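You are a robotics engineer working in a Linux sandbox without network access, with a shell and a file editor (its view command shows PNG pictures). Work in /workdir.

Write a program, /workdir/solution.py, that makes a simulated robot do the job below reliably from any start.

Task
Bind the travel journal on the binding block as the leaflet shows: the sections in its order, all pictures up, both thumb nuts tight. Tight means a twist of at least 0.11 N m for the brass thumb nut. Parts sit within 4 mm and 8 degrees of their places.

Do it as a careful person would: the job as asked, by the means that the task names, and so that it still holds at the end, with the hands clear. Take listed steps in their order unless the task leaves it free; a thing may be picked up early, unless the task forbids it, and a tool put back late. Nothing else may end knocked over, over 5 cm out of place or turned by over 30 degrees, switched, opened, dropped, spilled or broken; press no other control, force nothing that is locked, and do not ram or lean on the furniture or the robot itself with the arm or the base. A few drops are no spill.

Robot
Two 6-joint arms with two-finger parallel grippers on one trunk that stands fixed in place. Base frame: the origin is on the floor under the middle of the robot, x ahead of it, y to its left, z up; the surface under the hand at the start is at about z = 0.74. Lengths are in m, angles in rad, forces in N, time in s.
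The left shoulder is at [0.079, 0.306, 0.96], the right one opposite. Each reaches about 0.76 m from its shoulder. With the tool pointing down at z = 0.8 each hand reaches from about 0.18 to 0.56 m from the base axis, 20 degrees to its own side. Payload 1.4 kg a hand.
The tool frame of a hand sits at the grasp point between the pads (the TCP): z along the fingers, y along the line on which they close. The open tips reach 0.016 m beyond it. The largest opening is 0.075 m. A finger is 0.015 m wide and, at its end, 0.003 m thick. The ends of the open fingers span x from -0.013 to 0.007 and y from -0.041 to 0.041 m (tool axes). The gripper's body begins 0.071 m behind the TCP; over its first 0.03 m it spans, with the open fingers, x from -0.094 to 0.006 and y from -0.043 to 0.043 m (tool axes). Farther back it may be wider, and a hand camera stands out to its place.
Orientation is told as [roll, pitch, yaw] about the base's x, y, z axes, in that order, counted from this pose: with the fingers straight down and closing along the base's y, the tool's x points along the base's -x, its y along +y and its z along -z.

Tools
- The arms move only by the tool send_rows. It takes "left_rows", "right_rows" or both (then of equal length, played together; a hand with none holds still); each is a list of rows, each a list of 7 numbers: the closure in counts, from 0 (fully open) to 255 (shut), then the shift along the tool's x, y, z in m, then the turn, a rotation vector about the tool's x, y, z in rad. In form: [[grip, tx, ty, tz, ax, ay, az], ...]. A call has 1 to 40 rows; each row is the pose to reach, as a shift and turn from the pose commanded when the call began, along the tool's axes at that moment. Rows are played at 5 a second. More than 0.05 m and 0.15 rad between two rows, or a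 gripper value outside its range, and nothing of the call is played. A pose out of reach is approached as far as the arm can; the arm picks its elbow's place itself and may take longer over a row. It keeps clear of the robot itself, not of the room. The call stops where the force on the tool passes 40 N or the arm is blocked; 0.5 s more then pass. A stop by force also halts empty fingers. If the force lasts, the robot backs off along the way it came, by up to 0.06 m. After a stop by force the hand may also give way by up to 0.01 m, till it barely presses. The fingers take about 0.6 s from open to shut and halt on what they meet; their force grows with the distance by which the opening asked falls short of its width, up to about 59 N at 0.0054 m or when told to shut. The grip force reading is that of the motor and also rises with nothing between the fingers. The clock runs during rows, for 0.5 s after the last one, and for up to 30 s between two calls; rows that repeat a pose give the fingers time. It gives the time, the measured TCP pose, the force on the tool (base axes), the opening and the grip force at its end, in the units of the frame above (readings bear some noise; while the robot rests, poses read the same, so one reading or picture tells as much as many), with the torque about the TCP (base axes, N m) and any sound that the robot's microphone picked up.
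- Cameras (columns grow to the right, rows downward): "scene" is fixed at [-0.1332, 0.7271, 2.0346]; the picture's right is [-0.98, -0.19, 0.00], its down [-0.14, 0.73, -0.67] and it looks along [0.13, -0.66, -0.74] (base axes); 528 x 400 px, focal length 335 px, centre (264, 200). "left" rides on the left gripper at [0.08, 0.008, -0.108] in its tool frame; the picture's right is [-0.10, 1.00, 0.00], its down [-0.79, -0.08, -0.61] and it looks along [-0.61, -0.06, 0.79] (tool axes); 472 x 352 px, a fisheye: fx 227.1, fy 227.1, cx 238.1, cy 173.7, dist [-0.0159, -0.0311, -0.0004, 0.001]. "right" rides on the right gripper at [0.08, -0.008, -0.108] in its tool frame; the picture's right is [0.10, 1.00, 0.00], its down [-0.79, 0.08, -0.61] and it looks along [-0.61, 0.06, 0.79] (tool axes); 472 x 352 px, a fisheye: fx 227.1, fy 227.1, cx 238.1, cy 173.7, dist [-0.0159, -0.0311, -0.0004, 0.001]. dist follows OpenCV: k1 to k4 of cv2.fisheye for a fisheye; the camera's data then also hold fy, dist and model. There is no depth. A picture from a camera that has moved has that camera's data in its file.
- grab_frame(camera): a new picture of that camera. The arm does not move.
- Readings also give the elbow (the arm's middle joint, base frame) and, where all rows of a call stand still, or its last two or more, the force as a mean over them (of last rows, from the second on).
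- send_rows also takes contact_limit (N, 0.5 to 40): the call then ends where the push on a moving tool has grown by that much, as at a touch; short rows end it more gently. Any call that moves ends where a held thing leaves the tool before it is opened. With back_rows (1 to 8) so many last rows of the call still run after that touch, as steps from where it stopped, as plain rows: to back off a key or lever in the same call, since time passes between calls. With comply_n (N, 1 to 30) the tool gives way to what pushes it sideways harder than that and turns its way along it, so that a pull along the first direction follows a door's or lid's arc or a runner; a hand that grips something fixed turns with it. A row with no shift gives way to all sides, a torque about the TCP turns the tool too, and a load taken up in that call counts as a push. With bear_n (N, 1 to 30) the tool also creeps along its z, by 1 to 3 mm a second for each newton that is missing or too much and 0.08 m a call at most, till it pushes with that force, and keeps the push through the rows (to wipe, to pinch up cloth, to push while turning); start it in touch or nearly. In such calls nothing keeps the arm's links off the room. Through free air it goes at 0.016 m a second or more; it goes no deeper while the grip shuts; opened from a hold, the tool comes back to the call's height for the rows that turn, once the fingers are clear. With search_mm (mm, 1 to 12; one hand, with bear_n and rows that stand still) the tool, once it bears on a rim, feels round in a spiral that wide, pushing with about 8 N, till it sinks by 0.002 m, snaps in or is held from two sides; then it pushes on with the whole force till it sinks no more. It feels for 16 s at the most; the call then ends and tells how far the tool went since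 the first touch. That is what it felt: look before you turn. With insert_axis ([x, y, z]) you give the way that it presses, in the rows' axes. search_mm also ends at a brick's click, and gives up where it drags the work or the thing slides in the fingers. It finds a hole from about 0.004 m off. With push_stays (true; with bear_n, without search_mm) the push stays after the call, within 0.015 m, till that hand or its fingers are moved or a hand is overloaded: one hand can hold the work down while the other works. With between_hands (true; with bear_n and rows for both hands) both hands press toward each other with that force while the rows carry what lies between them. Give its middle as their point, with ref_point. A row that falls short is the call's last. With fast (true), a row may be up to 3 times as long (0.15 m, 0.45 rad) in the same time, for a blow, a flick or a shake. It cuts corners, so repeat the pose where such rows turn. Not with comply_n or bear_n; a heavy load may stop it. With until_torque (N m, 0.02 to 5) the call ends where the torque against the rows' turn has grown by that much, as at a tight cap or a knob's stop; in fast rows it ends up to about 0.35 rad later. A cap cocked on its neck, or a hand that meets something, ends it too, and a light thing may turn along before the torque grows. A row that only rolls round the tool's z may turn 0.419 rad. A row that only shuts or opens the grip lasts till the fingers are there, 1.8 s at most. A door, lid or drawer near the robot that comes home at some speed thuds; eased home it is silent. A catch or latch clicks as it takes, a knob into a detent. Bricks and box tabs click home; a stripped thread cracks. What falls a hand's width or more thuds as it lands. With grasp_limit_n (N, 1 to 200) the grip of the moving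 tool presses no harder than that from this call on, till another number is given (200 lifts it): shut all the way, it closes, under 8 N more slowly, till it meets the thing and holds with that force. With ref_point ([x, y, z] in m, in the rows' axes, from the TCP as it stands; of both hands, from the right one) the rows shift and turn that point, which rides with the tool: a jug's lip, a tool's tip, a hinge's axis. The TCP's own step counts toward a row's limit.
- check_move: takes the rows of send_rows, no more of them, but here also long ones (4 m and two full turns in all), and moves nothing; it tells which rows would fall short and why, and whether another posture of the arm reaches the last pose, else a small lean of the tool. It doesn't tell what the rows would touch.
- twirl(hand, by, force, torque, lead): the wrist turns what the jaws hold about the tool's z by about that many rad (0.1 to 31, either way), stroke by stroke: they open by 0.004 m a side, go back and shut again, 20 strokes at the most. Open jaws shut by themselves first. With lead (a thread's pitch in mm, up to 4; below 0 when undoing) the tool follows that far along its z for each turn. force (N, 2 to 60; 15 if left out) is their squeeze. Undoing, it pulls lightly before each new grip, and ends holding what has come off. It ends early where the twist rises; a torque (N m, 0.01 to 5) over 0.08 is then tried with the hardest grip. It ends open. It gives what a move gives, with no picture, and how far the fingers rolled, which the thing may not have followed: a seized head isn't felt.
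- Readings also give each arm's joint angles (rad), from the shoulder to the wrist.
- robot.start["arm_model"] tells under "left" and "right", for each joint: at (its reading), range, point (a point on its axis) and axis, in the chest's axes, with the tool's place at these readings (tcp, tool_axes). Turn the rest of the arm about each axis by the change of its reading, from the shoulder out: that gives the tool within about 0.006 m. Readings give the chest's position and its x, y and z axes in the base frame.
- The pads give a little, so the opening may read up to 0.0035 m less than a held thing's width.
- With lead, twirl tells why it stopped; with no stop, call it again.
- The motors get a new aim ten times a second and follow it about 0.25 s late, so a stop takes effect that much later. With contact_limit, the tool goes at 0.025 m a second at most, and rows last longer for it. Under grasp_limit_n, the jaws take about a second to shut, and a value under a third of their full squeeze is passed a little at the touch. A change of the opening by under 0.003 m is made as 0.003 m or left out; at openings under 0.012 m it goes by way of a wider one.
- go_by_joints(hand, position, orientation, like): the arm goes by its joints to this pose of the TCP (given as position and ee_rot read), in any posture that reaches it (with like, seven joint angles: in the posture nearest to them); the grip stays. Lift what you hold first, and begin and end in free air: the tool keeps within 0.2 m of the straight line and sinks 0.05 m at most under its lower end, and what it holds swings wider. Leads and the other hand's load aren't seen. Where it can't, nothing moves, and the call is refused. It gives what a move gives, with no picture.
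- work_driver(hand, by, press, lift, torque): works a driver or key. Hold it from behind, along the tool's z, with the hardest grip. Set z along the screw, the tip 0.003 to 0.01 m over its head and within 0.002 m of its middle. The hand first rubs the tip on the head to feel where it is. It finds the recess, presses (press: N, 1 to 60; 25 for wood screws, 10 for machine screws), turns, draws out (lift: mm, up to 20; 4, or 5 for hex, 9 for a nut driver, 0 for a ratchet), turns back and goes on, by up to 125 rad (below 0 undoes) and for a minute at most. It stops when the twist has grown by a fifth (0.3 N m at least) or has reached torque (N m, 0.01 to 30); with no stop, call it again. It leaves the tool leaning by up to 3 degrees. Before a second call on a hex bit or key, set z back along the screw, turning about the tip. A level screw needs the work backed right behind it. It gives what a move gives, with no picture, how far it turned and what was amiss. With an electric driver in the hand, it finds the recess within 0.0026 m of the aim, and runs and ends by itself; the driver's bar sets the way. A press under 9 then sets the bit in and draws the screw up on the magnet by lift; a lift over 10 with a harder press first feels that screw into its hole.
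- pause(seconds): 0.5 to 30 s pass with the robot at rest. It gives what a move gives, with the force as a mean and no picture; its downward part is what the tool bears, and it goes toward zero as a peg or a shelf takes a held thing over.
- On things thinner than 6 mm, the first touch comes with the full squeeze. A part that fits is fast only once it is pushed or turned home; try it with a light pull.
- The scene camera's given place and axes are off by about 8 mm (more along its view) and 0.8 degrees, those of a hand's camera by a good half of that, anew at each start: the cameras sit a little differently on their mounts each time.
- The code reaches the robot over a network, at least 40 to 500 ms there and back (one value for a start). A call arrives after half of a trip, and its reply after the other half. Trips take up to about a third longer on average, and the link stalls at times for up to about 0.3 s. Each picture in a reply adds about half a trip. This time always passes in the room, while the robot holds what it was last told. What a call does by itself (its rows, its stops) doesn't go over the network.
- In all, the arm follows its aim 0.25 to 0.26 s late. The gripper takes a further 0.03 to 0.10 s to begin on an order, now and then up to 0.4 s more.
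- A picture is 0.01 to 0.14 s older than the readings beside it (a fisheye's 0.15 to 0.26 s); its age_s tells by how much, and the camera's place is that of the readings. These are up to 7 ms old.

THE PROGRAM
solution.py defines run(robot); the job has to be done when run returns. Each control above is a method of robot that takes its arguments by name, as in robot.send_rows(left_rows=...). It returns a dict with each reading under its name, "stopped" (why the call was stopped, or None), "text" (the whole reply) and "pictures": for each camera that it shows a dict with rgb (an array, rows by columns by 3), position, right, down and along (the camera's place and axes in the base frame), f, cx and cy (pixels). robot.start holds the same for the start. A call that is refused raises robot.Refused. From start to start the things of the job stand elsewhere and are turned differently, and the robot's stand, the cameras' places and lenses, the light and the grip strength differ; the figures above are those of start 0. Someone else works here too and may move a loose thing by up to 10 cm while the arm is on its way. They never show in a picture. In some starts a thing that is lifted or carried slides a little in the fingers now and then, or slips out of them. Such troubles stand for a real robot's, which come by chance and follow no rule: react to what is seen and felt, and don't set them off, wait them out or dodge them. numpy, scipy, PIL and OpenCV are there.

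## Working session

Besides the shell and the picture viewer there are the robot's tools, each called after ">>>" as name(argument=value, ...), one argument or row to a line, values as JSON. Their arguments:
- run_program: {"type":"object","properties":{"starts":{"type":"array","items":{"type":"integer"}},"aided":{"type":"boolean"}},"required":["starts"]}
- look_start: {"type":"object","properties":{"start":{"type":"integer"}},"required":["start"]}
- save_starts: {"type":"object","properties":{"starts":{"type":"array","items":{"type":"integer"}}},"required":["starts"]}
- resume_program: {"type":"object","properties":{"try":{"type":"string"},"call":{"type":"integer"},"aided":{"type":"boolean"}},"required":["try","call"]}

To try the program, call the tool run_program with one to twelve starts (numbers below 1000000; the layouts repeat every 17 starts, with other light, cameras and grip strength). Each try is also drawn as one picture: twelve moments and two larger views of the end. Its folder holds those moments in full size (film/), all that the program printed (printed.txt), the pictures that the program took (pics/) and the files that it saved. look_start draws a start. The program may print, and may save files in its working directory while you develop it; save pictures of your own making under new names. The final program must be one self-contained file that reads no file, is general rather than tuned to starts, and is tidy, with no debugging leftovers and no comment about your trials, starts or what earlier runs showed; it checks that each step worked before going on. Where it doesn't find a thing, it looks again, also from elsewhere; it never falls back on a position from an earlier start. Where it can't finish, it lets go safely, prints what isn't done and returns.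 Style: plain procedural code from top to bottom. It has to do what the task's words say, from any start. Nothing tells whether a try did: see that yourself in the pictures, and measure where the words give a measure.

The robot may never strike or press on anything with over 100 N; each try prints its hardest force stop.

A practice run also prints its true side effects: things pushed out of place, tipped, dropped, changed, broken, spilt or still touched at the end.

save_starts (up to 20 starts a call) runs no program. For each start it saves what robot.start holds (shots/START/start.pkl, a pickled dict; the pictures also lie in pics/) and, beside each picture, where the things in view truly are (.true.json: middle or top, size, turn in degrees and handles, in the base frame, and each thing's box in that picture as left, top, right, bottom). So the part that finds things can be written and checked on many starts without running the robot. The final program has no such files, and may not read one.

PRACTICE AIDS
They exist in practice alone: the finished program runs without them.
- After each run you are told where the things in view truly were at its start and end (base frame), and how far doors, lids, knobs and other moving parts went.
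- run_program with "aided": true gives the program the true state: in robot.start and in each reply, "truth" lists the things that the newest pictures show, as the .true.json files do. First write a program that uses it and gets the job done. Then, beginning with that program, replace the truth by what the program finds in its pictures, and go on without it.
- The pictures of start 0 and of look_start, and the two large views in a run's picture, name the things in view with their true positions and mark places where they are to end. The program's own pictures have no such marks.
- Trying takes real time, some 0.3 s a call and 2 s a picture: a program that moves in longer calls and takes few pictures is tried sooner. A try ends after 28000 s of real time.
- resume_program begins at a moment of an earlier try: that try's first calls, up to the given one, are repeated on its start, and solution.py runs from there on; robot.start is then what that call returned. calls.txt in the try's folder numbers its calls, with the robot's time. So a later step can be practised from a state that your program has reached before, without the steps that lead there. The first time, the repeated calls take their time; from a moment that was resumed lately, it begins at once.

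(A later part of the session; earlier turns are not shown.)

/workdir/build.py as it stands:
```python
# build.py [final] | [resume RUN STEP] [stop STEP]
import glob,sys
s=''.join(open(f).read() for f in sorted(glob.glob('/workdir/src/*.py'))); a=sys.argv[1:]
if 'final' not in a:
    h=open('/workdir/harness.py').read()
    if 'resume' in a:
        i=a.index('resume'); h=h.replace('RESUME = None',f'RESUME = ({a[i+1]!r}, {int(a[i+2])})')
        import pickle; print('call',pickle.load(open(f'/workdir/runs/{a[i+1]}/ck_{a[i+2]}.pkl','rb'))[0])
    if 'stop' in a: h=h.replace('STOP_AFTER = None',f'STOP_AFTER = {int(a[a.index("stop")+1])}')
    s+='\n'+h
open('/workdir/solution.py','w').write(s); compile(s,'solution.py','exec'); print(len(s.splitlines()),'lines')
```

```bash
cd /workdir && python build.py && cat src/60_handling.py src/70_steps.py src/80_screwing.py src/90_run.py
```

```text
2520 lines


# ---------------------------------------------------------------- taking and putting down

IN_HAND = np.array([0.003, 0.0005, 0.002, 0.012, 0.05, 0.008])
ROUND_IN_HAND = np.array([0.002, 0.0005, 0.002, 0.012, 0.03, 0.008])


def grips(arm, width):
    return width - 0.0045 < arm.opening < width + 0.003


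def hold_at(arm, T):
    """The tool pose that puts the held thing at T."""
    return T @ inverse(arm.held.T)


def lift(job, arm, height, speed=0.05):
    move(job, arm, within_reach(arm, shifted(tool_of(arm), UP * height)), speed=speed, rest=1)


def see_held(job, view):
    """Measures how the held thing sits in the fingers, where it may have slid. Returns how far it has.

    A small part looks the same when it is nearer and higher, so its height is kept as it was felt.
    """
    arm, held, tool = view.arm, view.arm.held, tool_at(view.arm, view.q)
    if not grips(arm, held.grasp.width):
        raise RuntimeError("the %s has left the fingers" % held.name)
    spread = ROUND_IN_HAND if kind_of(held.name) in ("nut", "washer") else IN_HAND
    fits = []
    for x, z, pitch in [(0, 0, 0)] + [(x, z, pitch) for x in (0, -0.004, 0.004) for z in (0, 0.003) for pitch in (0, -0.12, 0.12)][1:]:
        guess = tool @ pose(PAD_POINT + (x, 0, z), turn((0, pitch, 0))) @ pose(-PAD_POINT) @ held.T
        lever = np.kron(np.eye(2), tool[:3, :3])
        lever[:3, 3:] = np.cross(tool[:3, :3].T, guess[:3, 3] - apply(tool, PAD_POINT)).T
        covariance = lever @ np.diag(spread ** 2) @ lever.T
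        if held.name not in PAINTS:
            guess = slid_to(view, guess, (tool @ held.T)[2, 3])
            covariance -= np.outer(covariance[2], covariance[2]) / (covariance[2, 2] + 1e-9)
        fits.append(fit_outline(view, guess, outline_of(held.name), covariance, (6, 4, 3, 2)))
        if fits[0].support > 0.8:
            break
    fit = max(fits, key=lambda fit: fit.count * (1.2 if fit is fits[0] else 1))
    if fit.support < 0.45 or fit.seen < 0.3:
        return 0.0
    before, held.T = held.T, inverse(tool) @ fit.T
    return np.linalg.norm(apply(held.T, corners_of(held.name)) - apply(before, corners_of(held.name)), axis=1).max()


def pick(job, name, plan):
    """Takes a thing; False if it was not as expected."""
    arm, g, thing = plan.arm, plan.grasp, job.things[name]
    arm.gap = g.gap
    above = thing.T @ g.T
    job.failed_grasps.append(above)
    above = shifted(above, UP * (apply(thing.T, corners_of(name))[:, 2].max() + 0.01 - apply(above, hand_points(g.gap))[:, 2].min()))
    travel(job, arm, within_reach(arm, above))
    view = look(job, arm)
    T = see(job, view, name)
    if T is None or (name == "back" and holes_first(view, T) is not T):
        job.things[name].sure = False
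        return False
    goal = T @ g.T
    move(job, arm, shifted(goal, UP * 0.008), goal, speed=0.03)
    settle(job, arm, goal, within=(0.001, 0.0008, 0.015, 0.02), tries=3)
    before = tool_of(arm)
    blocked = before[2, 3] - goal[2, 3] > 0.003
    if not blocked:
        set_grip(job, arm, 0, GRIP_FORCE[kind_of(name)], 7)
    if blocked or not grips(arm, g.width):
        job.things[name].sure = False
        set_grip(job, arm, g.gap, rows=4)
        lift(job, arm, 0.03)
        return False
    arm.held = Record(name=name, T=inverse(before) @ T, points=corners_of(name), grasp=g, origin=T)
    arm.held.T[1, 3] -= apply(arm.held.T, g.point)[1]
    del job.things[name], job.failed_grasps[-1]
    lift(job, arm, 0.02, speed=0.04)
    see_held(job, look(job, arm))
    return True


def let_go(job, arm, rise=0.03):
    held = arm.held
    job.things[held.name], arm.held = thing_at(tool_of(arm) @ held.T, sure=False), None
    set_grip(job, arm, held.grasp.gap, rows=4)
    lift(job, arm, rise)


def put_down(job, arm, goal):
    """Puts the held thing down at a stop on its way."""
    name, origin = arm.held.name, arm.held.origin
    travel(job, arm, within_reach(arm, hold_at(arm, shifted(goal.T, UP * 0.015))))
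    see_held(job, look(job, arm))
    T = hold_at(arm, goal.T)
    lowest = apply(goal.T, corners_of(name))[:, 2].min() if name in PAINTS else apply(T, load_points(arm))[:, 2].min()
    T = shifted(T, UP * (goal.floor + 0.0005 - lowest))
    move(job, arm, shifted(T, UP * 0.008), T, speed=0.03)
    let_go(job, arm)
    thing = job.things[name]
    if name in PAINTS:
        job.things[name] = thing_at(levelled(thing.T, goal.floor + thickness(name)), level=abs(goal.floor - REST_Z) < 1e-6)
    else:
        stance = thing.T if is_lying(thing.T) else upright(thing.T)
        height = goal.floor - TABLE_Z + table_height(stance, kind_of(name))
        job.things[name] = thing_at(shifted(stance, UP * (height - stance[2, 3])), sure=not is_lying(origin))


def slide(job, name, contact, direction, length):
    """Slides a thing with the shut fingertips, after the plates that lie in its way."""
    length, ahead = free_way(job, name, contact, direction, length)
    if ahead:
        find(job, ahead)
        gap = (job.things[ahead].T[:3, 3] - job.things[name].T[:3, 3]) @ direction - 2 * PLATE_HALF[1]
        if gap - length < FINGER_ROOM:
            slide(job, ahead, contact, direction, length - gap + FINGER_ROOM + 0.004)
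            gap = (job.things[ahead].T[:3, 3] - job.things[name].T[:3, 3]) @ direction - 2 * PLATE_HALF[1]
            length = min(length, gap - 0.8 * FINGER_ROOM)
    hook = plan_hook(job, name, contact, direction, length) if length > 0.003 else None
    if hook is None:
        return
    arm, thing = hook.arm, job.things[name]
    arm.gap = 0.0
    top = apply(thing.T, corners_of(name))[:, 2].max()
    rise = top + 0.008 - apply(hook.first, hand_points(0))[:, 2].min()
    travel(job, arm, within_reach(arm, shifted(hook.first, UP * rise)))
    move(job, arm, hook.first, speed=0.03)
    settle(job, arm, hook.first, within=(0.003, 0.001, 0.05, 0.05), tries=2)
    job.things[name] = thing_at(pushed(thing.T, contact, direction, length), sure=False)
    move(job, arm, hook.last, speed=0.03)
    move(job, arm, within_reach(arm, shifted(hook.last, UP * rise - 0.004 * direction)), rest=1)
    find(job, name)


def fetch(job, name, goals, rise):
    """Takes a thing in a grasp that suits one of the goals. It may be slid nearer or change hands on the way."""
    stops = 0
    for _ in range(12):
        find(job, name)
        T = job.things[name].T
        grasps = grasps_for(name, T)
        direct = None if is_lying(T) else plan_move(job, name, T, grasps, goals, rise)
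        plan = direct
        if direct is None or (direct.cost > 2 and stops < 2):
            relay = plan_move(job, name, T, grasps, stops_for(job, name, T, goals, rise), 0.015)
            plan = relay if relay and (direct is None or relay.cost < direct.cost) else direct
        way = plan_slide(job, name) if plan is None or plan.grasp.cost > 1.3 else None
        if way and (plan is None or (way.short < 0.02 and name in PAINTS)):
            slide(job, name, way.contact, way.direction, way.length)
            if distance(job.things[name].T, T) > 0.005:
                continue
        if plan is None:
            raise RuntimeError("there is no way to take the %s" % name)
        if pick(job, name, plan):
            if plan is direct:
                return plan
            put_down(job, plan.arm, plan.goal)
            stops += 1
    raise RuntimeError("the %s could not be taken" % name)


def free_hands(job):
    """After a mishap: notes what was lost, puts down what is still held and lifts the hands."""
    for arm in job.arms.values():
        take_readings(job, job.robot.pause(seconds=1.0))
        held = arm.held
        if held and not grips(arm, held.grasp.width):
            job.things[held.name] = thing_at(levelled(tool_of(arm) @ held.T, REST_Z), sure=False)
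            arm.held = None
        elif held:
            lift(job, arm, max(TRAVEL_Z - apply(tool_of(arm), load_points(arm))[:, 2].min(), 0.001), speed=0.03)
            g = Record(**{**vars(held.grasp), "T": inverse(held.T)})
            plan = plan_move(job, held.name, None, [g], spare_places(job, held.name, tool_of(arm) @ held.T), 0.015, [arm])
            floor = apply(held.origin, corners_of(held.name))[:, 2].min()
            put_down(job, arm, plan.goal if plan else goal_at(held.origin, floor=floor))
        elif arm.opening < arm.gap - 0.002 or (arm.gap == 0 and arm.opening > 0.002):
            set_grip(job, arm, min(arm.opening + 0.012, FULL_OPENING), rows=4)


def persist(job, step, *arguments):
    """Tries a step till it has worked; after a few mishaps the last one is passed on."""
    mishap = None
    for _ in range(6):
        try:
            if mishap:
                free_hands(job)
            if "block" in job.things and not job.things["block"].sure:
                find_block(job)
            return step(job, *arguments)
        except (RuntimeError, job.robot.Refused) as error:
            mishap = error
    raise RuntimeError(mishap)


# ---------------------------------------------------------------- the bar, the plates and the rings

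# Where to try next after a miss: along the line of sight and across it.
RETRIES = 1e-3 * np.array([(0, 0), (2, 0), (-2, 0), (0, 0), (4, 0), (-4, 0), (0, 2), (0, -2)])


def retry_offset(view, point, retry):
    toward = unit((view.T[:3, 3] - point) * (1, 1, 0))
    return retry[0] * toward + retry[1] * np.cross(UP, toward)


def lower(job, arm, T, point, speed=0.02):
    """Lowers the held thing to a pose. Returns how far above it the given point of the thing was held up."""
    move(job, arm, hold_at(arm, T), speed=speed)
    return apply(tool_of(arm) @ arm.held.T, point)[2] - apply(T, point)[2]


def line_up(job, arm, T, point, within):
    """Brings the held thing to a pose, most exactly at the given point of it, and again if it has slid in the fingers."""
    for _ in range(3):
        move(job, arm, hold_at(arm, T), speed=0.06)
        settle(job, arm, hold_at(arm, T), apply(arm.held.T, point), within, tries=4)
        if see_held(job, look(job, arm)) < 0.0012:
            break


def look_at_block(job, arm):
    """A picture by the carrying hand, and the block's pose in it."""
    view = look(job, arm)
    see_held(job, view)
    B = see_block(job, view)
    return view, job.things["block"].T if B is None else B, B is not None


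def bar_is_seated(job):
    view = look_at(job, apply(job.things["block"].T @ POCKET, (0, 0, 0.03)), 0.07)
    B = see(job, past_things(job, view, ["bar"]), "block", seen=0.2)
    seat = (job.things["block"].T if B is None else B) @ POCKET
    fit = fit_small(placed(view), seat, "bar", (0.002, 0.002, 0.001, 0.05, 0.05, 0.04))
    posts = np.array([(0, y, z) for y in (POST_Y, -POST_Y) for z in (0, POST_TOP)])
    return fit.support > 0.6 and np.linalg.norm(apply(fit.T, posts) - apply(seat, posts), axis=1).max() < 0.0032


def feel_bar(job, arm, seat):
    """Stands the held bar on the block beside its pocket, which tells how low it sits in the fingers."""
    spot = pose((0.014, 0, -POCKET[2, 3])) @ seat
    travel(job, arm, hold_at(arm, shifted(job.things["block"].T @ spot, UP * 0.022)))
    _, B, seen = look_at_block(job, arm)
    if not seen:
        job.things["block"].sure = False
        raise RuntimeError("the block is not where it was")
    T = levelled(B, BLOCK_Z) @ spot
    move(job, arm, hold_at(arm, shifted(T, UP * 0.006)), rest=0)
    too_high = lower(job, arm, shifted(T, UP * -0.005), (0, 0, 0)) - 0.005
    arm.held.T[:3, 3] -= too_high * tool_of(arm)[2, :3]
    move(job, arm, hold_at(arm, shifted(T, UP * 0.005)), speed=0.03, rest=0)


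def set_bar(job):
    seats = [POCKET, POCKET @ flat_pose(0, 0, 0, np.pi)]
    goals = [goal_at(job.things["block"].T @ seat, slant_cost=2) for seat in seats]
    plan = fetch(job, "bar", goals, 0.03)
    arm, seat = plan.arm, seats[[goal is plan.goal for goal in goals].index(True)]
    for attempt, retry in enumerate(RETRIES * 0.5):
        if attempt % 3 == 0:
            feel_bar(job, arm, seat)
        T = job.things["block"].T @ seat
        move(job, arm, hold_at(arm, shifted(T, UP * 0.008)), speed=0.03)
        for _ in range(2):
            view, B, _ = look_at_block(job, arm)
            T = shifted(slid_to(view, B @ seat, T[2, 3]), retry_offset(view, T[:3, 3], retry))
            above = hold_at(arm, shifted(T, UP * 0.0065))
            settle(job, arm, above, arm.held.T[:3, 3], (0.0004, 0.0012, 0.025, 0.01), tries=4)
        if lower(job, arm, shifted(T, UP * -0.002), (0, 0, 0)) < 0.0033:
            break
        lift(job, arm, 0.006)
    else:
        raise RuntimeError("the bar does not go into its pocket")
    let_go(job, arm)
    if not bar_is_seated(job):
        raise RuntimeError("the bar is not in its pocket")
    note_on_block(job, "bar", POCKET)


def see_posts(job, arm):
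    """A picture by the carrying hand, and the block's frame in it, shifted to suit the posts as they stand."""
    view, B, seen = look_at_block(job, arm)
    lowest = stack_height(job) + 0.007
    fit = fit_outline(past_load(view), B @ POCKET, lambda eye: post_edges(eye, lowest), (0.001, 0.001, 0.0003, 0.005, 0.005, 0.02), (3, 2, 2))
    if not seen and fit.support < 0.5:
        job.things["block"].sure = False
        raise RuntimeError("the block is not where it was")
    tips = (0, 0, POST_TOP)
    B = shifted(B, (apply(fit.T, tips) - apply(B @ POCKET, tips)) * (fit.support > 0.5))
    return view, between(B, job.things["block"].T, 0.35)


def beside(arm, T, B):
    """The tool pose moved off the block's side, toward the robot, so that the camera sees past the load."""
    across = B[:3, 1] * -np.sign(B[:3, 1] @ turn((0, 0, bearing(arm, T[:3, 3])[0]))[:, 0])
    options = np.array([shifted(T, way * across) for way in (0.09, 0.075, 0.06, -0.075)])
    return within_reach(arm, options[np.minimum(room_at(arm, options)[1], 0).argmax()])


def plate_is_down(job, arm, name, seat):
    for view in (lambda: look(job, arm), lambda: look_at(job, apply(job.things["block"].T, seat[:3, 3]), 0.06)):
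        T = job.things["block"].T @ seat
        fit = fit_outline(view(), T, outline_of(name), (0.003, 0.003, 0.002, 0.02, 0.02, 0.05), (8, 5, 3, 2, 2))
        if fit.support > 0.45 and np.linalg.norm(apply(fit.T, HOLES) - apply(T, HOLES), axis=1).max() < 0.005 and lean_of(fit.T) < 0.06:
            return True
    return False


def lay_plate(job, name):
    seat = pose((0, 0, stack_height(job) + thickness(name)))
    clear = POCKET[2, 3] + POST_TOP + thickness(name) + 0.003
    plan = fetch(job, name, [goal_at(shifted(job.things["block"].T @ seat, UP * 0.013), slant_cost=1)], clear - seat[2, 3] - 0.013)
    arm, holes = plan.arm, HOLES.mean(0)
    for retry in RETRIES:
        B = job.things["block"].T
        travel(job, arm, beside(arm, hold_at(arm, B @ pose((0, 0, clear + 0.003))), B), B[2, 3] + clear - 0.012)
        view, B = see_posts(job, arm)
        B = shifted(B, retry_offset(view, apply(B, holes), retry))
        line_up(job, arm, B @ pose((0, 0, clear)), holes, (0.0008, 0.0015, 0.03, 0.015))
        tips = apply(hold_at(arm, np.eye(4)), hand_points(arm.opening))[:, 2].min()
        release = seat[2, 3] - thickness(name) - min(tips, -thickness(name) - 0.003) + 0.0015
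        if lower(job, arm, B @ pose((0, 0, max(clear - 0.013, release))), holes) < 0.0035:
            break
        lift(job, arm, 0.012)
    else:
        raise RuntimeError("the %s does not go over the posts" % name)
    if release < clear - 0.015 and lower(job, arm, B @ pose((0, 0, release)), holes, 0.04) > 0.006:
        raise RuntimeError("the %s sticks on the posts" % name)
    let_go(job, arm)
    if not plate_is_down(job, arm, name, seat):
        raise RuntimeError("the %s does not lie on the stack" % name)
    note_on_block(job, name, seat)


def thread_ring(job, name, hole, half, depth, lowest):
    """Puts a washer or a nut over a post and lets it go there; its middle is lowered to depth below the tip."""
    tip = hole + (0, 0, POCKET[2, 3] + POST_TOP)
    spot = apply(job.things["block"].T, tip)
    plan = fetch(job, name, [goal_at(flat_pose(*spot, yaw), slant_cost=9) for yaw in np.arange(24) * np.pi / 12], half + 0.012)
    arm, R = plan.arm, plan.goal.T[:3, :3]
    travel(job, arm, hold_at(arm, pose(spot + UP * (half + 0.012), R)), 0.835)
    for retry in RETRIES:
        view, B = see_posts(job, arm)
        spot = apply(B, tip) + retry_offset(view, apply(B, tip), retry)
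        line_up(job, arm, pose(spot + UP * (half + 0.002), R), (0, 0, 0), (0.0006, 0.0015, 0.04, 0.1))
        if lower(job, arm, pose(spot - UP * depth, R), (0, 0, 0), 0.012) < 0.5 * (half + depth):
            break
        move(job, arm, hold_at(arm, pose(spot + UP * (half + 0.012), R)), speed=0.03)
    else:
        raise RuntimeError("the %s does not go over its post" % name)
    let_go(job, arm, 0.015)
    seat = pose(hole + (0, 0, lowest))
    T = shifted(job.things["block"].T @ seat, (spot - apply(job.things["block"].T, tip)) * (0.5, 0.5, 0))
    for view in (lambda: look(job, arm), lambda: look_at(job, T[:3, 3], 0.04, 0.75)):
        fit = fit_small(view(), T, kind_of(name))
        if fit.support > 0.5 and np.linalg.norm(fit.T[:3, 3] - T[:3, 3]) < 0.0045:
            return note_on_block(job, name, seat)
    raise RuntimeError("the %s is not on its post" % name)


def put_washer(job, name, hole):
    thread_ring(job, name, hole, WASHER_HEIGHT / 2, 0.005, stack_height(job) + WASHER_HEIGHT / 2)


def put_nut(job, name, hole):
    thread_ring(job, name, hole, NUT_HEIGHT / 2, 0.0, POCKET[2, 3] + POST_TOP)


def square_stack(job):
    """Evens up the stack's sides between the fingers."""
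    find_block(job)
    B, width = job.things["block"].T, 2 * PLATE_HALF[1]
    grasps = [grasp((u, 0, 0.012), yaw, tilt, roll, width, 12 * (0.06 - u) + abs(tilt) + 20 * abs(roll), -0.001, spare=0.019)
              for u in np.arange(-0.03, 0.07, 0.015) for yaw in (0, np.pi) for tilt in np.radians((-24, -12, 0, 12, 24, 33))
              for roll in (0, -0.03, 0.03)]
    plan = plan_move(job, "block", None, grasps, [goal_at(B)], 0.045)
    if plan is None:
        return
    arm = plan.arm
    arm.gap = FULL_OPENING
    travel(job, arm, shifted(B @ plan.grasp.T, UP * 0.048))
    seen = see_block(job, look(job, arm))
    T = (B if seen is None else seen) @ plan.grasp.T
    move(job, arm, shifted(T, UP * 0.044), T, speed=0.04)
    settle(job, arm, T, within=(0.0007, 0.002, 0.015, 0.015), tries=3)
    set_grip(job, arm, 0, 10, 8)
    set_grip(job, arm, FULL_OPENING, rows=4)
    lift(job, arm, 0.048)


# ---------------------------------------------------------------- screwing the nuts down

THREAD_PITCH, NUT_GAP = 0.001, 0.026
LIGHT_GRIP, FIRM_GRIP = 15, 55
SEATED_TWIST, TIGHT_TWIST = 0.105, 0.27


def round_nut(middle, yaw, tilt):
    """The tool pose with the fingertips on both sides of a nut."""
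    return grasp(middle, yaw, tilt, 0, 2 * NUT_RADIUS, lowest=middle[2] - 0.0038).T


def plan_strokes(job, name):
    """The arm, tilt and range of yaws for the longest stroke round a nut."""
    middle, options = job.things[name].T[:3, 3], []
    boxes = obstacles(job, [name] + WASHERS)
    for arm in job.arms.values():
        yaws = bearing(arm, middle)[0] + np.arange(-2.4, 2.41, 0.06)
        for tilt in np.radians((0, 7, 14, 21, 28, 35)):
            poses = np.array([round_nut(middle - 0.004 * UP, yaw, tilt) for yaw in yaws])
            joints, room = room_at(arm, poses, NUT_GAP)
            able = (room > 0.03) & (joints[:, 2] > JOINT_LOW[2] + 0.15)
            able &= [fits and hand_fits(boxes, T, NUT_GAP, 0.001) for fits, T in zip(able, poses)]
            ends = np.flatnonzero(np.diff(np.r_[0, able, 0])).reshape(-1, 2)
            options += [Record(arm=arm, tilt=tilt, low=yaws[a], high=yaws[b - 1]) for a, b in ends]
    plan = max(options, key=lambda option: option.high - option.low - 2 * option.tilt, default=None)
    if plan is None or plan.high - plan.low < 0.7:
        raise RuntimeError("no hand can turn the %s" % name)
    return plan


def swing(job, plan, middle, start, end, rate=0.14, rest=1):
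    """Turns the hand round the nut. Returns the twist against a clockwise turn that is felt at the end."""
    path = [joints_at(plan.arm, round_nut(middle, start + share * (end - start), plan.tilt)) for share in eased(abs(end - start), rate)]
    follow(job, plan.arm, path, rest)
    return plan.arm.twist


def grip_nut(job, plan, name, middle, yaw, force):
    """Centres the open fingers on the nut by sight and shuts them. Returns the nut's middle."""
    arm = plan.arm
    fit = fit_outline(look(job, arm), pose(middle), nut_outline, (0.003, 0.003, 0.0003, 0.003, 0.003, 1), (6, 4, 2.5, 2))
    if fit.support > 0.5:
        middle = np.r_[fit.T[:2, 3], middle[2]]
    settle(job, arm, round_nut(middle, yaw, plan.tilt), PAD_POINT, (0.001, 0.001, 0.03, 0.1), 2)
    set_grip(job, arm, 0, force, 6)
    if not grips(arm, 2 * NUT_RADIUS):
        raise RuntimeError("the fingers missed the %s" % name)
    return middle


def tighten(job, name):
    """Runs a nut down with a light grip, which slips once it is seated, and tightens it with a firm one."""
    find_block(job)
    plan, thing = plan_strokes(job, name), job.things[name]
    arm, middle = plan.arm, thing.T[:3, 3].copy()
    seated_z = BLOCK_Z + stack_height(job) + WASHER_HEIGHT + NUT_HEIGHT / 2
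    arm.gap = NUT_GAP
    travel(job, arm, shifted(round_nut(middle, plan.high, plan.tilt), UP * 0.02))
    fit = fit_small(look(job, arm), thing.T, "nut", STANDING * (1, 1, 0.2, 1, 1, 1))
    if fit.support < 0.5:
        raise RuntimeError("the %s is not to be seen on its post" % name)
    middle[:2] = fit.T[:2, 3]
    move(job, arm, *(shifted(round_nut(middle, plan.high, plan.tilt), UP * z) for z in (0.014, 0)), speed=0.03)
    seated, turned, twist = middle[2] < seated_z + 0.0003, 0.0, 0.0
    while twist < TIGHT_TWIST:
        if turned > 11 * 2 * np.pi:
            raise RuntimeError("the %s does not get tight" % name)
        middle = grip_nut(job, plan, name, middle, plan.high, FIRM_GRIP if seated else LIGHT_GRIP)
        yaw = plan.high
        if seated:
            while twist < TIGHT_TWIST and yaw > plan.low + 0.07:
                step = min(0.07 if twist > SEATED_TWIST or yaw == plan.high else 0.14, yaw - plan.low)
                twist, yaw = swing(job, plan, middle, yaw, yaw - step, rest=2), yaw - step
        else:
            seated, yaw = swing(job, plan, middle, yaw, plan.low) > SEATED_TWIST, plan.low
        set_grip(job, arm, NUT_GAP, rows=3)
        turned += plan.high - yaw
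        middle[2] = max(middle[2] - THREAD_PITCH * (plan.high - yaw) / (2 * np.pi), seated_z)
        note_on_block(job, name, pose(np.r_[thing.on_block[:2, 3], middle[2] - BLOCK_Z]))
        if twist < TIGHT_TWIST:
            swing(job, plan, middle, yaw, plan.high)
    note_on_block(job, name, pose(np.r_[thing.on_block[:2, 3], seated_z - BLOCK_Z]))
    lift(job, arm, 0.025)


# ---------------------------------------------------------------- the job

def binding_steps(job):
    """The leaflet's steps: what each brings about, its routine and the routine's arguments."""
    return ([("the post bar in its pocket", set_bar)]
            + [("the %s %s laid on" % (name, "section" if name in SECTION_PAINTS else "cover"), lay_plate, name)
               for name in ["back"] + job.order + ["front"]]
            + [("the %s on" % name, put_washer, name, hole) for name, hole in zip(WASHERS, HOLES)]
            + [("the %s on" % name, put_nut, name, hole) for name, hole in zip(NUTS, HOLES)]
            + [("the stack evened up", square_stack)]
            + [("the %s tight" % name, tighten, name) for name in NUTS + NUTS[:1]]
            + [("the stack evened up again", square_stack)])


def clear_away(job):
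    free_hands(job)
    for arm in job.arms.values():
        park(job, arm)


def run(robot):
    job = new_job(robot)
    steps = [("the whole binding",)]
    try:
        persist(job, survey)
        steps = binding_steps(job)
        while steps:
            persist(job, *steps[0][1:])
            steps.pop(0)
        print("The journal is bound.")
    except RuntimeError as error:
        print("Stopped, as %s. Not done: %s." % (error, "; ".join(step[0] for step in steps)))
    try:
        persist(job, clear_away)
    except RuntimeError as error:
        print("The hands are not clear, as %s." % error)
```

>>> run_program(
  starts=[5,6,14,16],
  aided=true,
)

```text
start 5: the program ran to its end; ended at 1732 s after 807 calls; force stops 0; side effects: none; picture: runs/022_start5/film.png
truly, at the start (base frame, m): binding block middle [0.366, 0.013, 0.755], turned -89.0 degrees; brass post bar middle [0.519, -0.366, 0.77], turned -75.0 degrees; black back cover middle [0.25, 0.062, 0.756], turned -103.0 degrees; purple journal section middle [0.297, -0.195, 0.756], turned -92.0 degrees; yellow journal section middle [0.214, 0.269, 0.756], turned -88.0 degrees; teal journal section middle [0.478, 0.278, 0.756], turned -88.0 degrees; red journal section middle [0.384, -0.199, 0.756], turned -92.0 degrees; green journal section middle [0.302, 0.272, 0.756], turned -88.0 degrees; pink journal section middle [0.472, -0.202, 0.756], turned -92.0 degrees; blue journal section middle [0.39, 0.275, 0.756], turned -88.0 degrees; orange journal section middle [0.209, -0.192, 0.756], turned -92.0 degrees; brown front cover middle [0.5, -0.011, 0.756], turned -100.0 degrees; leather washer middle [0.287, -0.354, 0.758], turned 94.0 degrees; leather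 washer middle [0.337, -0.35, 0.758], turned 94.0 degrees; brass thumb nut middle [0.233, -0.068, 0.746], turned -12.0 degrees; brass thumb nut middle [0.471, -0.46, 0.746], turned 52.0 degrees
truly, at the end (base frame, m): binding block middle [0.366, 0.013, 0.755], turned -89.0 degrees; brass post bar middle [0.365, 0.086, 0.796], turned 90.0 degrees; black back cover middle [0.365, 0.013, 0.772], turned -91.0 degrees; purple journal section middle [0.364, 0.013, 0.775], turned -90.0 degrees; yellow journal section middle [0.364, 0.013, 0.779], turned -90.0 degrees; teal journal section middle [0.364, 0.013, 0.783], turned -90.0 degrees; red journal section middle [0.364, 0.013, 0.787], turned -90.0 degrees; green journal section middle [0.364, 0.013, 0.791], turned -91.0 degrees; pink journal section middle [0.364, 0.013, 0.795], turned -91.0 degrees; blue journal section middle [0.364, 0.013, 0.799], turned -90.0 degrees; orange journal section middle [0.363, 0.013, 0.803], turned -91.0 degrees; brown front cover middle [0.364, 0.013, 0.807], turned -90.0 degrees; leather washer middle [0.348, 0.086, 0.811], turned 66.0 degrees; leather washer middle [0.382, 0.086, 0.811], turned -24.0 degrees; brass thumb nut middle [0.383, 0.086, 0.82], turned -54.0 degrees; brass thumb nut middle [0.347, 0.086, 0.82], turned 67.0 degrees
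truly, parts that move: white card box left front ear turns from 90 (shut) to 0 (open) degrees: -0 at the start, -0 to -0 on the way, -0 at the end
The journal is bound.
calls 807 t 1732 pictures 173 mishaps 1

start 6: the program ran to its end; ended at 1239 s after 552 calls; force stops 0; side effects: none; picture: runs/022_start6/film.png
truly, at the start (base frame, m): binding block middle [0.408, 0.07, 0.755], turned -91.0 degrees; brass post bar middle [0.561, -0.361, 0.77], turned 125.0 degrees; black back cover middle [0.257, 0.059, 0.756], turned -86.0 degrees; purple journal section middle [0.386, -0.15, 0.756], turned -89.0 degrees; yellow journal section middle [0.278, 0.28, 0.756], turned -90.0 degrees; teal journal section middle [0.542, 0.281, 0.756], turned -90.0 degrees; red journal section middle [0.474, -0.148, 0.756], turned -89.0 degrees; green journal section middle [0.366, 0.28, 0.756], turned -90.0 degrees; pink journal section middle [0.562, -0.146, 0.756], turned -89.0 degrees; blue journal section middle [0.454, 0.281, 0.756], turned -90.0 degrees; orange journal section middle [0.298, -0.151, 0.756], turned -89.0 degrees; brown front cover middle [0.566, 0.052, 0.756], turned -73.0 degrees; leather washer middle [0.385, -0.288, 0.758], turned 90.0 degrees; leather washer middle [0.435, -0.288, 0.758], turned 90.0 degrees; brass thumb nut middle [0.26, -0.354, 0.746], turned 176.0 degrees; brass thumb nut middle [0.323, -0.002, 0.746], turned 9.0 degrees
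truly, at the end (base frame, m): binding block middle [0.408, 0.07, 0.755], turned -91.0 degrees; brass post bar middle [0.409, 0.143, 0.796], turned -91.0 degrees; black back cover middle [0.408, 0.071, 0.772], turned -91.0 degrees; purple journal section middle [0.408, 0.071, 0.775], turned -91.0 degrees; yellow journal section middle [0.408, 0.07, 0.779], turned -92.0 degrees; teal journal section middle [0.41, 0.07, 0.783], turned -90.0 degrees; red journal section middle [0.406, 0.07, 0.787], turned -92.0 degrees; green journal section middle [0.407, 0.07, 0.791], turned -91.0 degrees; pink journal section middle [0.41, 0.07, 0.795], turned -90.0 degrees; blue journal section middle [0.411, 0.07, 0.799], turned -89.0 degrees; orange journal section middle [0.411, 0.07, 0.803], turned -89.0 degrees; brown front cover middle [0.412, 0.07, 0.807], turned -89.0 degrees; leather washer middle [0.428, 0.143, 0.811], turned 105.0 degrees; leather washer middle [0.391, 0.144, 0.811], turned 123.0 degrees; brass thumb nut middle [0.399, 0.13, 0.817], turned 98.0 degrees; brass thumb nut middle [0.427, 0.143, 0.826], turned -147.0 degrees
truly, parts that move: white card box left side turns from 90 (shut) to 0 (open) degrees: 0 at the start, 0 to 0 on the way, 0 at the end; white card box left back ear turns from 90 (shut) to 0 (open) degrees: 0 at the start, 0 to 0 on the way, 0 at the end; white card box left front ear turns from 90 (shut) to 0 (open) degrees: -0 at the start, -0 to -0 on the way, -0 at the end
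Stopped, as there is no way to take the second nut. Not done: the second nut on; the stack evened up; the first nut tight; the second nut tight; the first nut tight; the stack evened up again.
calls 552 t 1239 pictures 179 mishaps 6

start 14: the program ran to its end; ended at 1510 s after 575 calls; force stops 0; side effects: none; picture: runs/022_start14/film.png
truly, at the start (base frame, m): binding block middle [0.407, 0.027, 0.755], turned -74.0 degrees; brass post bar middle [0.385, -0.405, 0.77], turned 15.0 degrees; black back cover middle [0.279, 0.053, 0.756], turned -89.0 degrees; purple journal section middle [0.361, -0.195, 0.756], turned -90.0 degrees; yellow journal section middle [0.27, 0.273, 0.756], turned -80.0 degrees; teal journal section middle [0.53, 0.318, 0.756], turned -80.0 degrees; red journal section middle [0.449, -0.195, 0.756], turned -90.0 degrees; green journal section middle [0.357, 0.288, 0.756], turned -80.0 degrees; pink journal section middle [0.537, -0.195, 0.756], turned -90.0 degrees; blue journal section middle [0.444, 0.303, 0.756], turned -80.0 degrees; orange journal section middle [0.273, -0.195, 0.756], turned -90.0 degrees; brown front cover middle [0.55, 0.023, 0.756], turned -90.0 degrees; leather washer middle [0.382, -0.322, 0.758], turned 91.0 degrees; leather washer middle [0.432, -0.322, 0.758], turned 91.0 degrees; brass thumb nut middle [0.491, -0.404, 0.746], turned 81.0 degrees; brass thumb nut middle [0.21, -0.135, 0.746], turned -151.0 degrees
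truly, at the end (base frame, m): binding block middle [0.407, 0.027, 0.755], turned -74.0 degrees; brass post bar middle [0.387, 0.097, 0.796], turned 106.0 degrees; black back cover middle [0.406, 0.027, 0.772], turned -74.0 degrees; purple journal section middle [0.408, 0.027, 0.775], turned -74.0 degrees; yellow journal section middle [0.406, 0.027, 0.779], turned -74.0 degrees; teal journal section middle [0.405, 0.027, 0.783], turned -75.0 degrees; red journal section middle [0.406, 0.028, 0.787], turned -74.0 degrees; green journal section middle [0.407, 0.028, 0.791], turned -74.0 degrees; pink journal section middle [0.405, 0.027, 0.795], turned -75.0 degrees; blue journal section middle [0.406, 0.026, 0.799], turned -75.0 degrees; orange journal section middle [0.407, 0.028, 0.803], turned -74.0 degrees; brown front cover middle [0.406, 0.028, 0.807], turned -74.0 degrees; leather washer middle [0.404, 0.102, 0.811], turned 121.0 degrees; leather washer middle [0.37, 0.092, 0.811], turned 121.0 degrees; brass thumb nut middle [0.491, -0.404, 0.746], turned 81.0 degrees; brass thumb nut middle [0.21, -0.135, 0.746], turned -151.0 degrees
truly, parts that move: white card box left front ear turns from 90 (shut) to 0 (open) degrees: -0 at the start, -0 to -0 on the way, -0 at the end
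Stopped, as there is no way to take the first nut. Not done: the first nut on; the second nut on; the stack evened up; the first nut tight; the second nut tight; the first nut tight; the stack evened up again.
calls 575 t 1510 pictures 192 mishaps 6

start 16: the program ran to its end; ended at 809 s after 437 calls; force stops 0; side effects: none; picture: runs/022_start16/film.png
truly, at the start (base frame, m): binding block middle [0.407, 0.175, 0.755], turned -101.0 degrees; brass post bar middle [0.617, -0.264, 0.77], turned 134.0 degrees; black back cover middle [0.257, 0.216, 0.756], turned -90.0 degrees; purple journal section middle [0.36, -0.044, 0.756], turned -94.0 degrees; yellow journal section middle [0.293, 0.458, 0.756], turned -99.0 degrees; teal journal section middle [0.554, 0.417, 0.756], turned -99.0 degrees; red journal section middle [0.447, -0.05, 0.756], turned -94.0 degrees; green journal section middle [0.38, 0.444, 0.756], turned -99.0 degrees; pink journal section middle [0.535, -0.057, 0.756], turned -94.0 degrees; blue journal section middle [0.467, 0.431, 0.756], turned -99.0 degrees; orange journal section middle [0.272, -0.037, 0.756], turned -94.0 degrees; brown front cover middle [0.548, 0.215, 0.756], turned -96.0 degrees; leather washer middle [0.385, -0.188, 0.758], turned 90.0 degrees; leather washer middle [0.435, -0.188, 0.758], turned 90.0 degrees; brass thumb nut middle [0.258, -0.226, 0.746], turned -117.0 degrees; brass thumb nut middle [0.217, 0.076, 0.746], turned -103.0 degrees
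truly, at the end (base frame, m): binding block middle [0.407, 0.175, 0.755], turned -101.0 degrees; brass post bar middle [0.572, -0.202, 0.77], turned -177.0 degrees; black back cover middle [0.257, 0.216, 0.756], turned -90.0 degrees; purple journal section middle [0.36, -0.044, 0.756], turned -94.0 degrees; yellow journal section middle [0.293, 0.458, 0.756], turned -99.0 degrees; teal journal section middle [0.554, 0.417, 0.756], turned -99.0 degrees; red journal section middle [0.447, -0.05, 0.756], turned -94.0 degrees; green journal section middle [0.38, 0.444, 0.756], turned -99.0 degrees; pink journal section middle [0.535, -0.057, 0.756], turned -94.0 degrees; blue journal section middle [0.467, 0.431, 0.756], turned -99.0 degrees; orange journal section middle [0.272, -0.037, 0.756], turned -94.0 degrees; brown front cover middle [0.548, 0.215, 0.756], turned -96.0 degrees; leather washer middle [0.385, -0.188, 0.758], turned 90.0 degrees; leather washer middle [0.435, -0.188, 0.758], turned 90.0 degrees; brass thumb nut middle [0.258, -0.226, 0.746], turned -117.0 degrees; brass thumb nut middle [0.217, 0.076, 0.746], turned -103.0 degrees
truly, parts that move: white card box left side turns from 90 (shut) to 0 (open) degrees: 0 at the start, 0 to 0 on the way, 0 at the end; white card box left back ear turns from 90 (shut) to 0 (open) degrees: 0 at the start, 0 to 0 on the way, 0 at the end; white card box left lid wing turns from 90 (shut) to 0 (open) degrees: 0 at the start, 0 to 0 on the way, 0 at the end; white card box left front ear turns from 90 (shut) to 0 (open) degrees: -0 at the start, -0 to -0 on the way, -0 at the end
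Stopped, as the right arm was stopped: stopped in row 9 (right hand): the arm was blocked (hand on something outside); the commanded pose is now the measured one. Not done: the post bar in its pocket; the back cover laid on; the purple section laid on; the yellow section laid on; the teal section laid on; the red section laid on; the green section laid on; the pink section laid on; the blue section laid on; the orange section laid on; the front cover laid on; the first washer on; the second washer on; the first nut on; the second nut on; the stack evened up; the first nut tight; the second nut tight; the first nut tight; the stack evened up again.
calls 437 t 809 pictures 93 mishaps 8
```

```bash
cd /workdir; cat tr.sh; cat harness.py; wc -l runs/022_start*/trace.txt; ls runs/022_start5
```

```text
# tr.sh RUN from to : trace between call numbers, without the fit lines of see
awk -v a=$2 -v b=$3 '$1>=a && $1<=b' /workdir/runs/$1/trace.txt | cut -c1-150

# ================================================================ development harness (not part of the final program)
import pickle, sys, time, traceback, os
np.set_printoptions(linewidth=220, suppress=True, precision=2)
RESUME = None
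STOP_AFTER = None
TR = Record(file=None, depth=0, robot=None)


class Spy:
    def __init__(s, robot, n=0):
        s.r = robot; s.start = robot.start; s.Refused = robot.Refused; s.n = n; s.t = robot.start.get('time', 0)
        s.truth = robot.start.get('truth'); s.log = []; s.views = []; s.tag = ''; s.last = robot.start

    def __getattr__(s, n):
        f = getattr(s.r, n)

        def g(**k):
            s.n += 1
            try:
                r = f(**k)
            except s.Refused as e:
                say(f'[REFUSED {n}: {e}]'); raise
            s.t = r.get('time', s.t); s.truth = r.get('truth', s.truth)
            if 'left_position' in r: s.last = r
            s.log.append((s.n, n, k, {a: b for a, b in r.items() if a not in ('pictures', 'truth')}))
            if r.get('stopped'): say(f'[STOPPED {n}: {r["stopped"]}]')
            for line in r.get('text', '').splitlines():
                if 'sound' in line.lower() or 'heard' in line.lower(): say('[SOUND ' + line + ']')
            return r
        return g


def say(text):
    TR.file.write(f'{TR.robot.n:4d} {TR.robot.t:6.0f} ' + ' ' * TR.depth + text + '\n'); TR.file.flush()


def brief(x):
    if x is None or isinstance(x, (bool, np.bool_, str, int)): return str(x)
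    if isinstance(x, (float, np.floating)): return f'{x:.4g}'
    if isinstance(x, np.ndarray) and x.shape == (4, 4):
        return '<%.1f %.1f %.1f y%.1f l%.1f>' % (*(x[:3, 3] * 1e3), np.degrees(yaw_of(x)), np.degrees(np.arccos(np.clip(abs(x[2, 2]), 0, 1))))
    if isinstance(x, np.ndarray): return str(np.round(x * 1e3, 1)) if x.size < 7 else '.'
    if isinstance(x, Record):
        d = vars(x)
        if 'robot' in d: return ''
        if 'hand' in d and 'image' not in d: return x.hand[0].upper()
        if 'grasp' in d and 'goal' in d:
            g = x.grasp; R = g.T[:3, :3]
            return f"{x.arm.hand[0].upper()} c{x.cost:.1f} p{brief(g.point)} t{np.degrees(g.tilt):.0f} r{np.degrees(np.arcsin(R[2,1])):.0f} y{np.degrees(np.arctan2(-R[0,1],R[1,1])):.0f}" + (' via' + brief(x.goal.T) if x.goal.floor else '')
        if 'support' in d: return f"fit s{x.support:.2f} v{x.seen:.2f} m{d.get('merit', 0):.2f} {brief(x.T)}"
        if 'low' in d and 'tilt' in d: return f"{x.arm.hand[0].upper()} t{np.degrees(x.tilt):.0f} {x.low:.2f}..{x.high:.2f}"
        if 'first' in d: return f"{x.arm.hand[0].upper()} {brief(x.first)} {brief(x.last)}"
        if 'short' in d: return f"c{brief(x.contact)} d{brief(x.direction)} l{x.length:.3f} short{x.short:.3f}"
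        return ''
    if isinstance(x, (tuple, list)): return '(' + ','.join(brief(y) for y in x) + ')' if len(x) < 5 else '.'
    return ''


def traced(name, nest, args=True, when=None):
    f = globals()[name]

    def g(*a, **k):
        caller = sys._getframe(1).f_code.co_name
        if when and caller not in when: return f(*a, **k)
        head = name + ' ' + (' '.join(filter(None, (brief(x) for x in a))) if args else '')
        if nest: say(head); TR.depth += 1
        t0 = time.process_time()
        try:
            r = f(*a, **k)
        except RuntimeError as e:
            if not getattr(e, 'said', 0): say(f'!! {name}: {e}'); e.said = 1
            raise
        finally:
            TR.depth -= nest
        dt = time.process_time() - t0
        if not nest: say(head + ' -> ' + brief(r) + (f' ({dt:.0f}s cpu)' if dt > 3 else ''))
        elif r is not None: say(' ' + name + ' -> ' + brief(r))
        return r
    globals()[name] = g


for _n in 'survey set_bar lay_plate put_washer put_nut square_stack tighten pick put_down slide inspect_small inspect_plate find_block free_hands bar_is_seated plate_is_down clear_away'.split():
    if _n in globals(): traced(_n, 1, _n != 'put_down')
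for _n in 'see see_held lower plan_slide plan_hook plan_strokes grip_nut likely_places'.split():
    if _n in globals(): traced(_n, 0, _n in ('see', 'plan_slide', 'likely_places'))
traced('plan_move', 0, False); traced('settle', 0, False); traced('swing', 0, False); traced('see_posts', 0, False)
traced('fit_outline', 0, False, ('see_posts', 'plate_is_down', 'grip_nut', 'see', 'inspect_plate'))
traced('fit_small', 0, False, ('see', 'bar_is_seated', 'thread_ring', 'tighten', 'inspect_small'))
_set_grip = set_grip


def set_grip(job, arm, gap, *a, **k):
    _set_grip(job, arm, gap, *a, **k)
    if gap == 0: say(f'shut -> {arm.opening * 1e3:.1f}')


_look = look


def look(job, arm):
    v = _look(job, arm); r = job.robot
    r.views.append(dict(n=r.n, tag=sys._getframe(1).f_code.co_name + ':' + r.tag, hand=arm.hand, q=v.q, T=v.T.copy(),
                        rgb=np.round(v.image * GREY).astype(np.uint8), opening=arm.opening, mount=arm.mount, lens=arm.lens, truth=r.truth,
                        held=None if arm.held is None else (arm.held.name, arm.held.T.copy()), things={k: t.T.copy() for k, t in job.things.items()}))
    return v


def checkpoint(job, name):
    r = job.robot; job.robot = None
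    pickle.dump((r.n, job), open(f'ck_{name}.pkl', 'wb')); job.robot = r
    say(f'## checkpoint {name}')


_persist = persist
STEP = Record(k=0)


def persist(job, step, *arguments):
    TR.job = job
    job.robot.tag = arguments[0] if arguments else ''
    if RESUME and STEP.k <= RESUME[1]:
        if STEP.k == RESUME[1]:
            n, old = pickle.load(open(f'/workdir/runs/{RESUME[0]}/ck_{RESUME[1]}.pkl', 'rb'))
            old.robot = job.robot; old.robot.n = n; vars(job).update(vars(old))
        elif STEP.k == 0:
            job.order = pickle.load(open(f'/workdir/runs/{RESUME[0]}/ck_0.pkl', 'rb'))[1].order
        STEP.k += 1
        return
    if STOP_AFTER is not None and STEP.k > STOP_AFTER: return
    _persist(job, step, *arguments)
    checkpoint(job, STEP.k); STEP.k += 1


_run = run


def run(robot):
    TR.file = open('trace.txt', 'w'); TR.robot = Spy(robot); STEP.k = 0; TR.depth = 0
    try:
        _run(TR.robot)
    except Exception:
        say(traceback.format_exc()); print(traceback.format_exc()[-600:])
    finally:
        pickle.dump(dict(views=TR.robot.views, log=TR.robot.log), open('dev.pkl', 'wb')); checkpoint(TR.job, 'end')
        text = open('trace.txt').read()
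        print(f'calls {TR.robot.n} t {TR.robot.t:.0f} pictures {len(TR.robot.views)} mishaps {text.count("!!")}')
   466 runs/022_start14/trace.txt
   377 runs/022_start16/trace.txt
   815 runs/022_start5/trace.txt
   505 runs/022_start6/trace.txt
  2163 total
calls.txt
ck_0.pkl
ck_1.pkl
ck_10.pkl
ck_11.pkl
ck_12.pkl
ck_13.pkl
ck_14.pkl
ck_15.pkl
ck_16.pkl
ck_17.pkl
ck_18.pkl
ck_19.pkl
ck_2.pkl
ck_20.pkl
ck_21.pkl
ck_3.pkl
ck_4.pkl
ck_5.pkl
ck_6.pkl
ck_7.pkl
ck_8.pkl
ck_9.pkl
ck_end.pkl
dev.pkl
film
film.png
pics
printed.txt
solution.py
trace.txt
```

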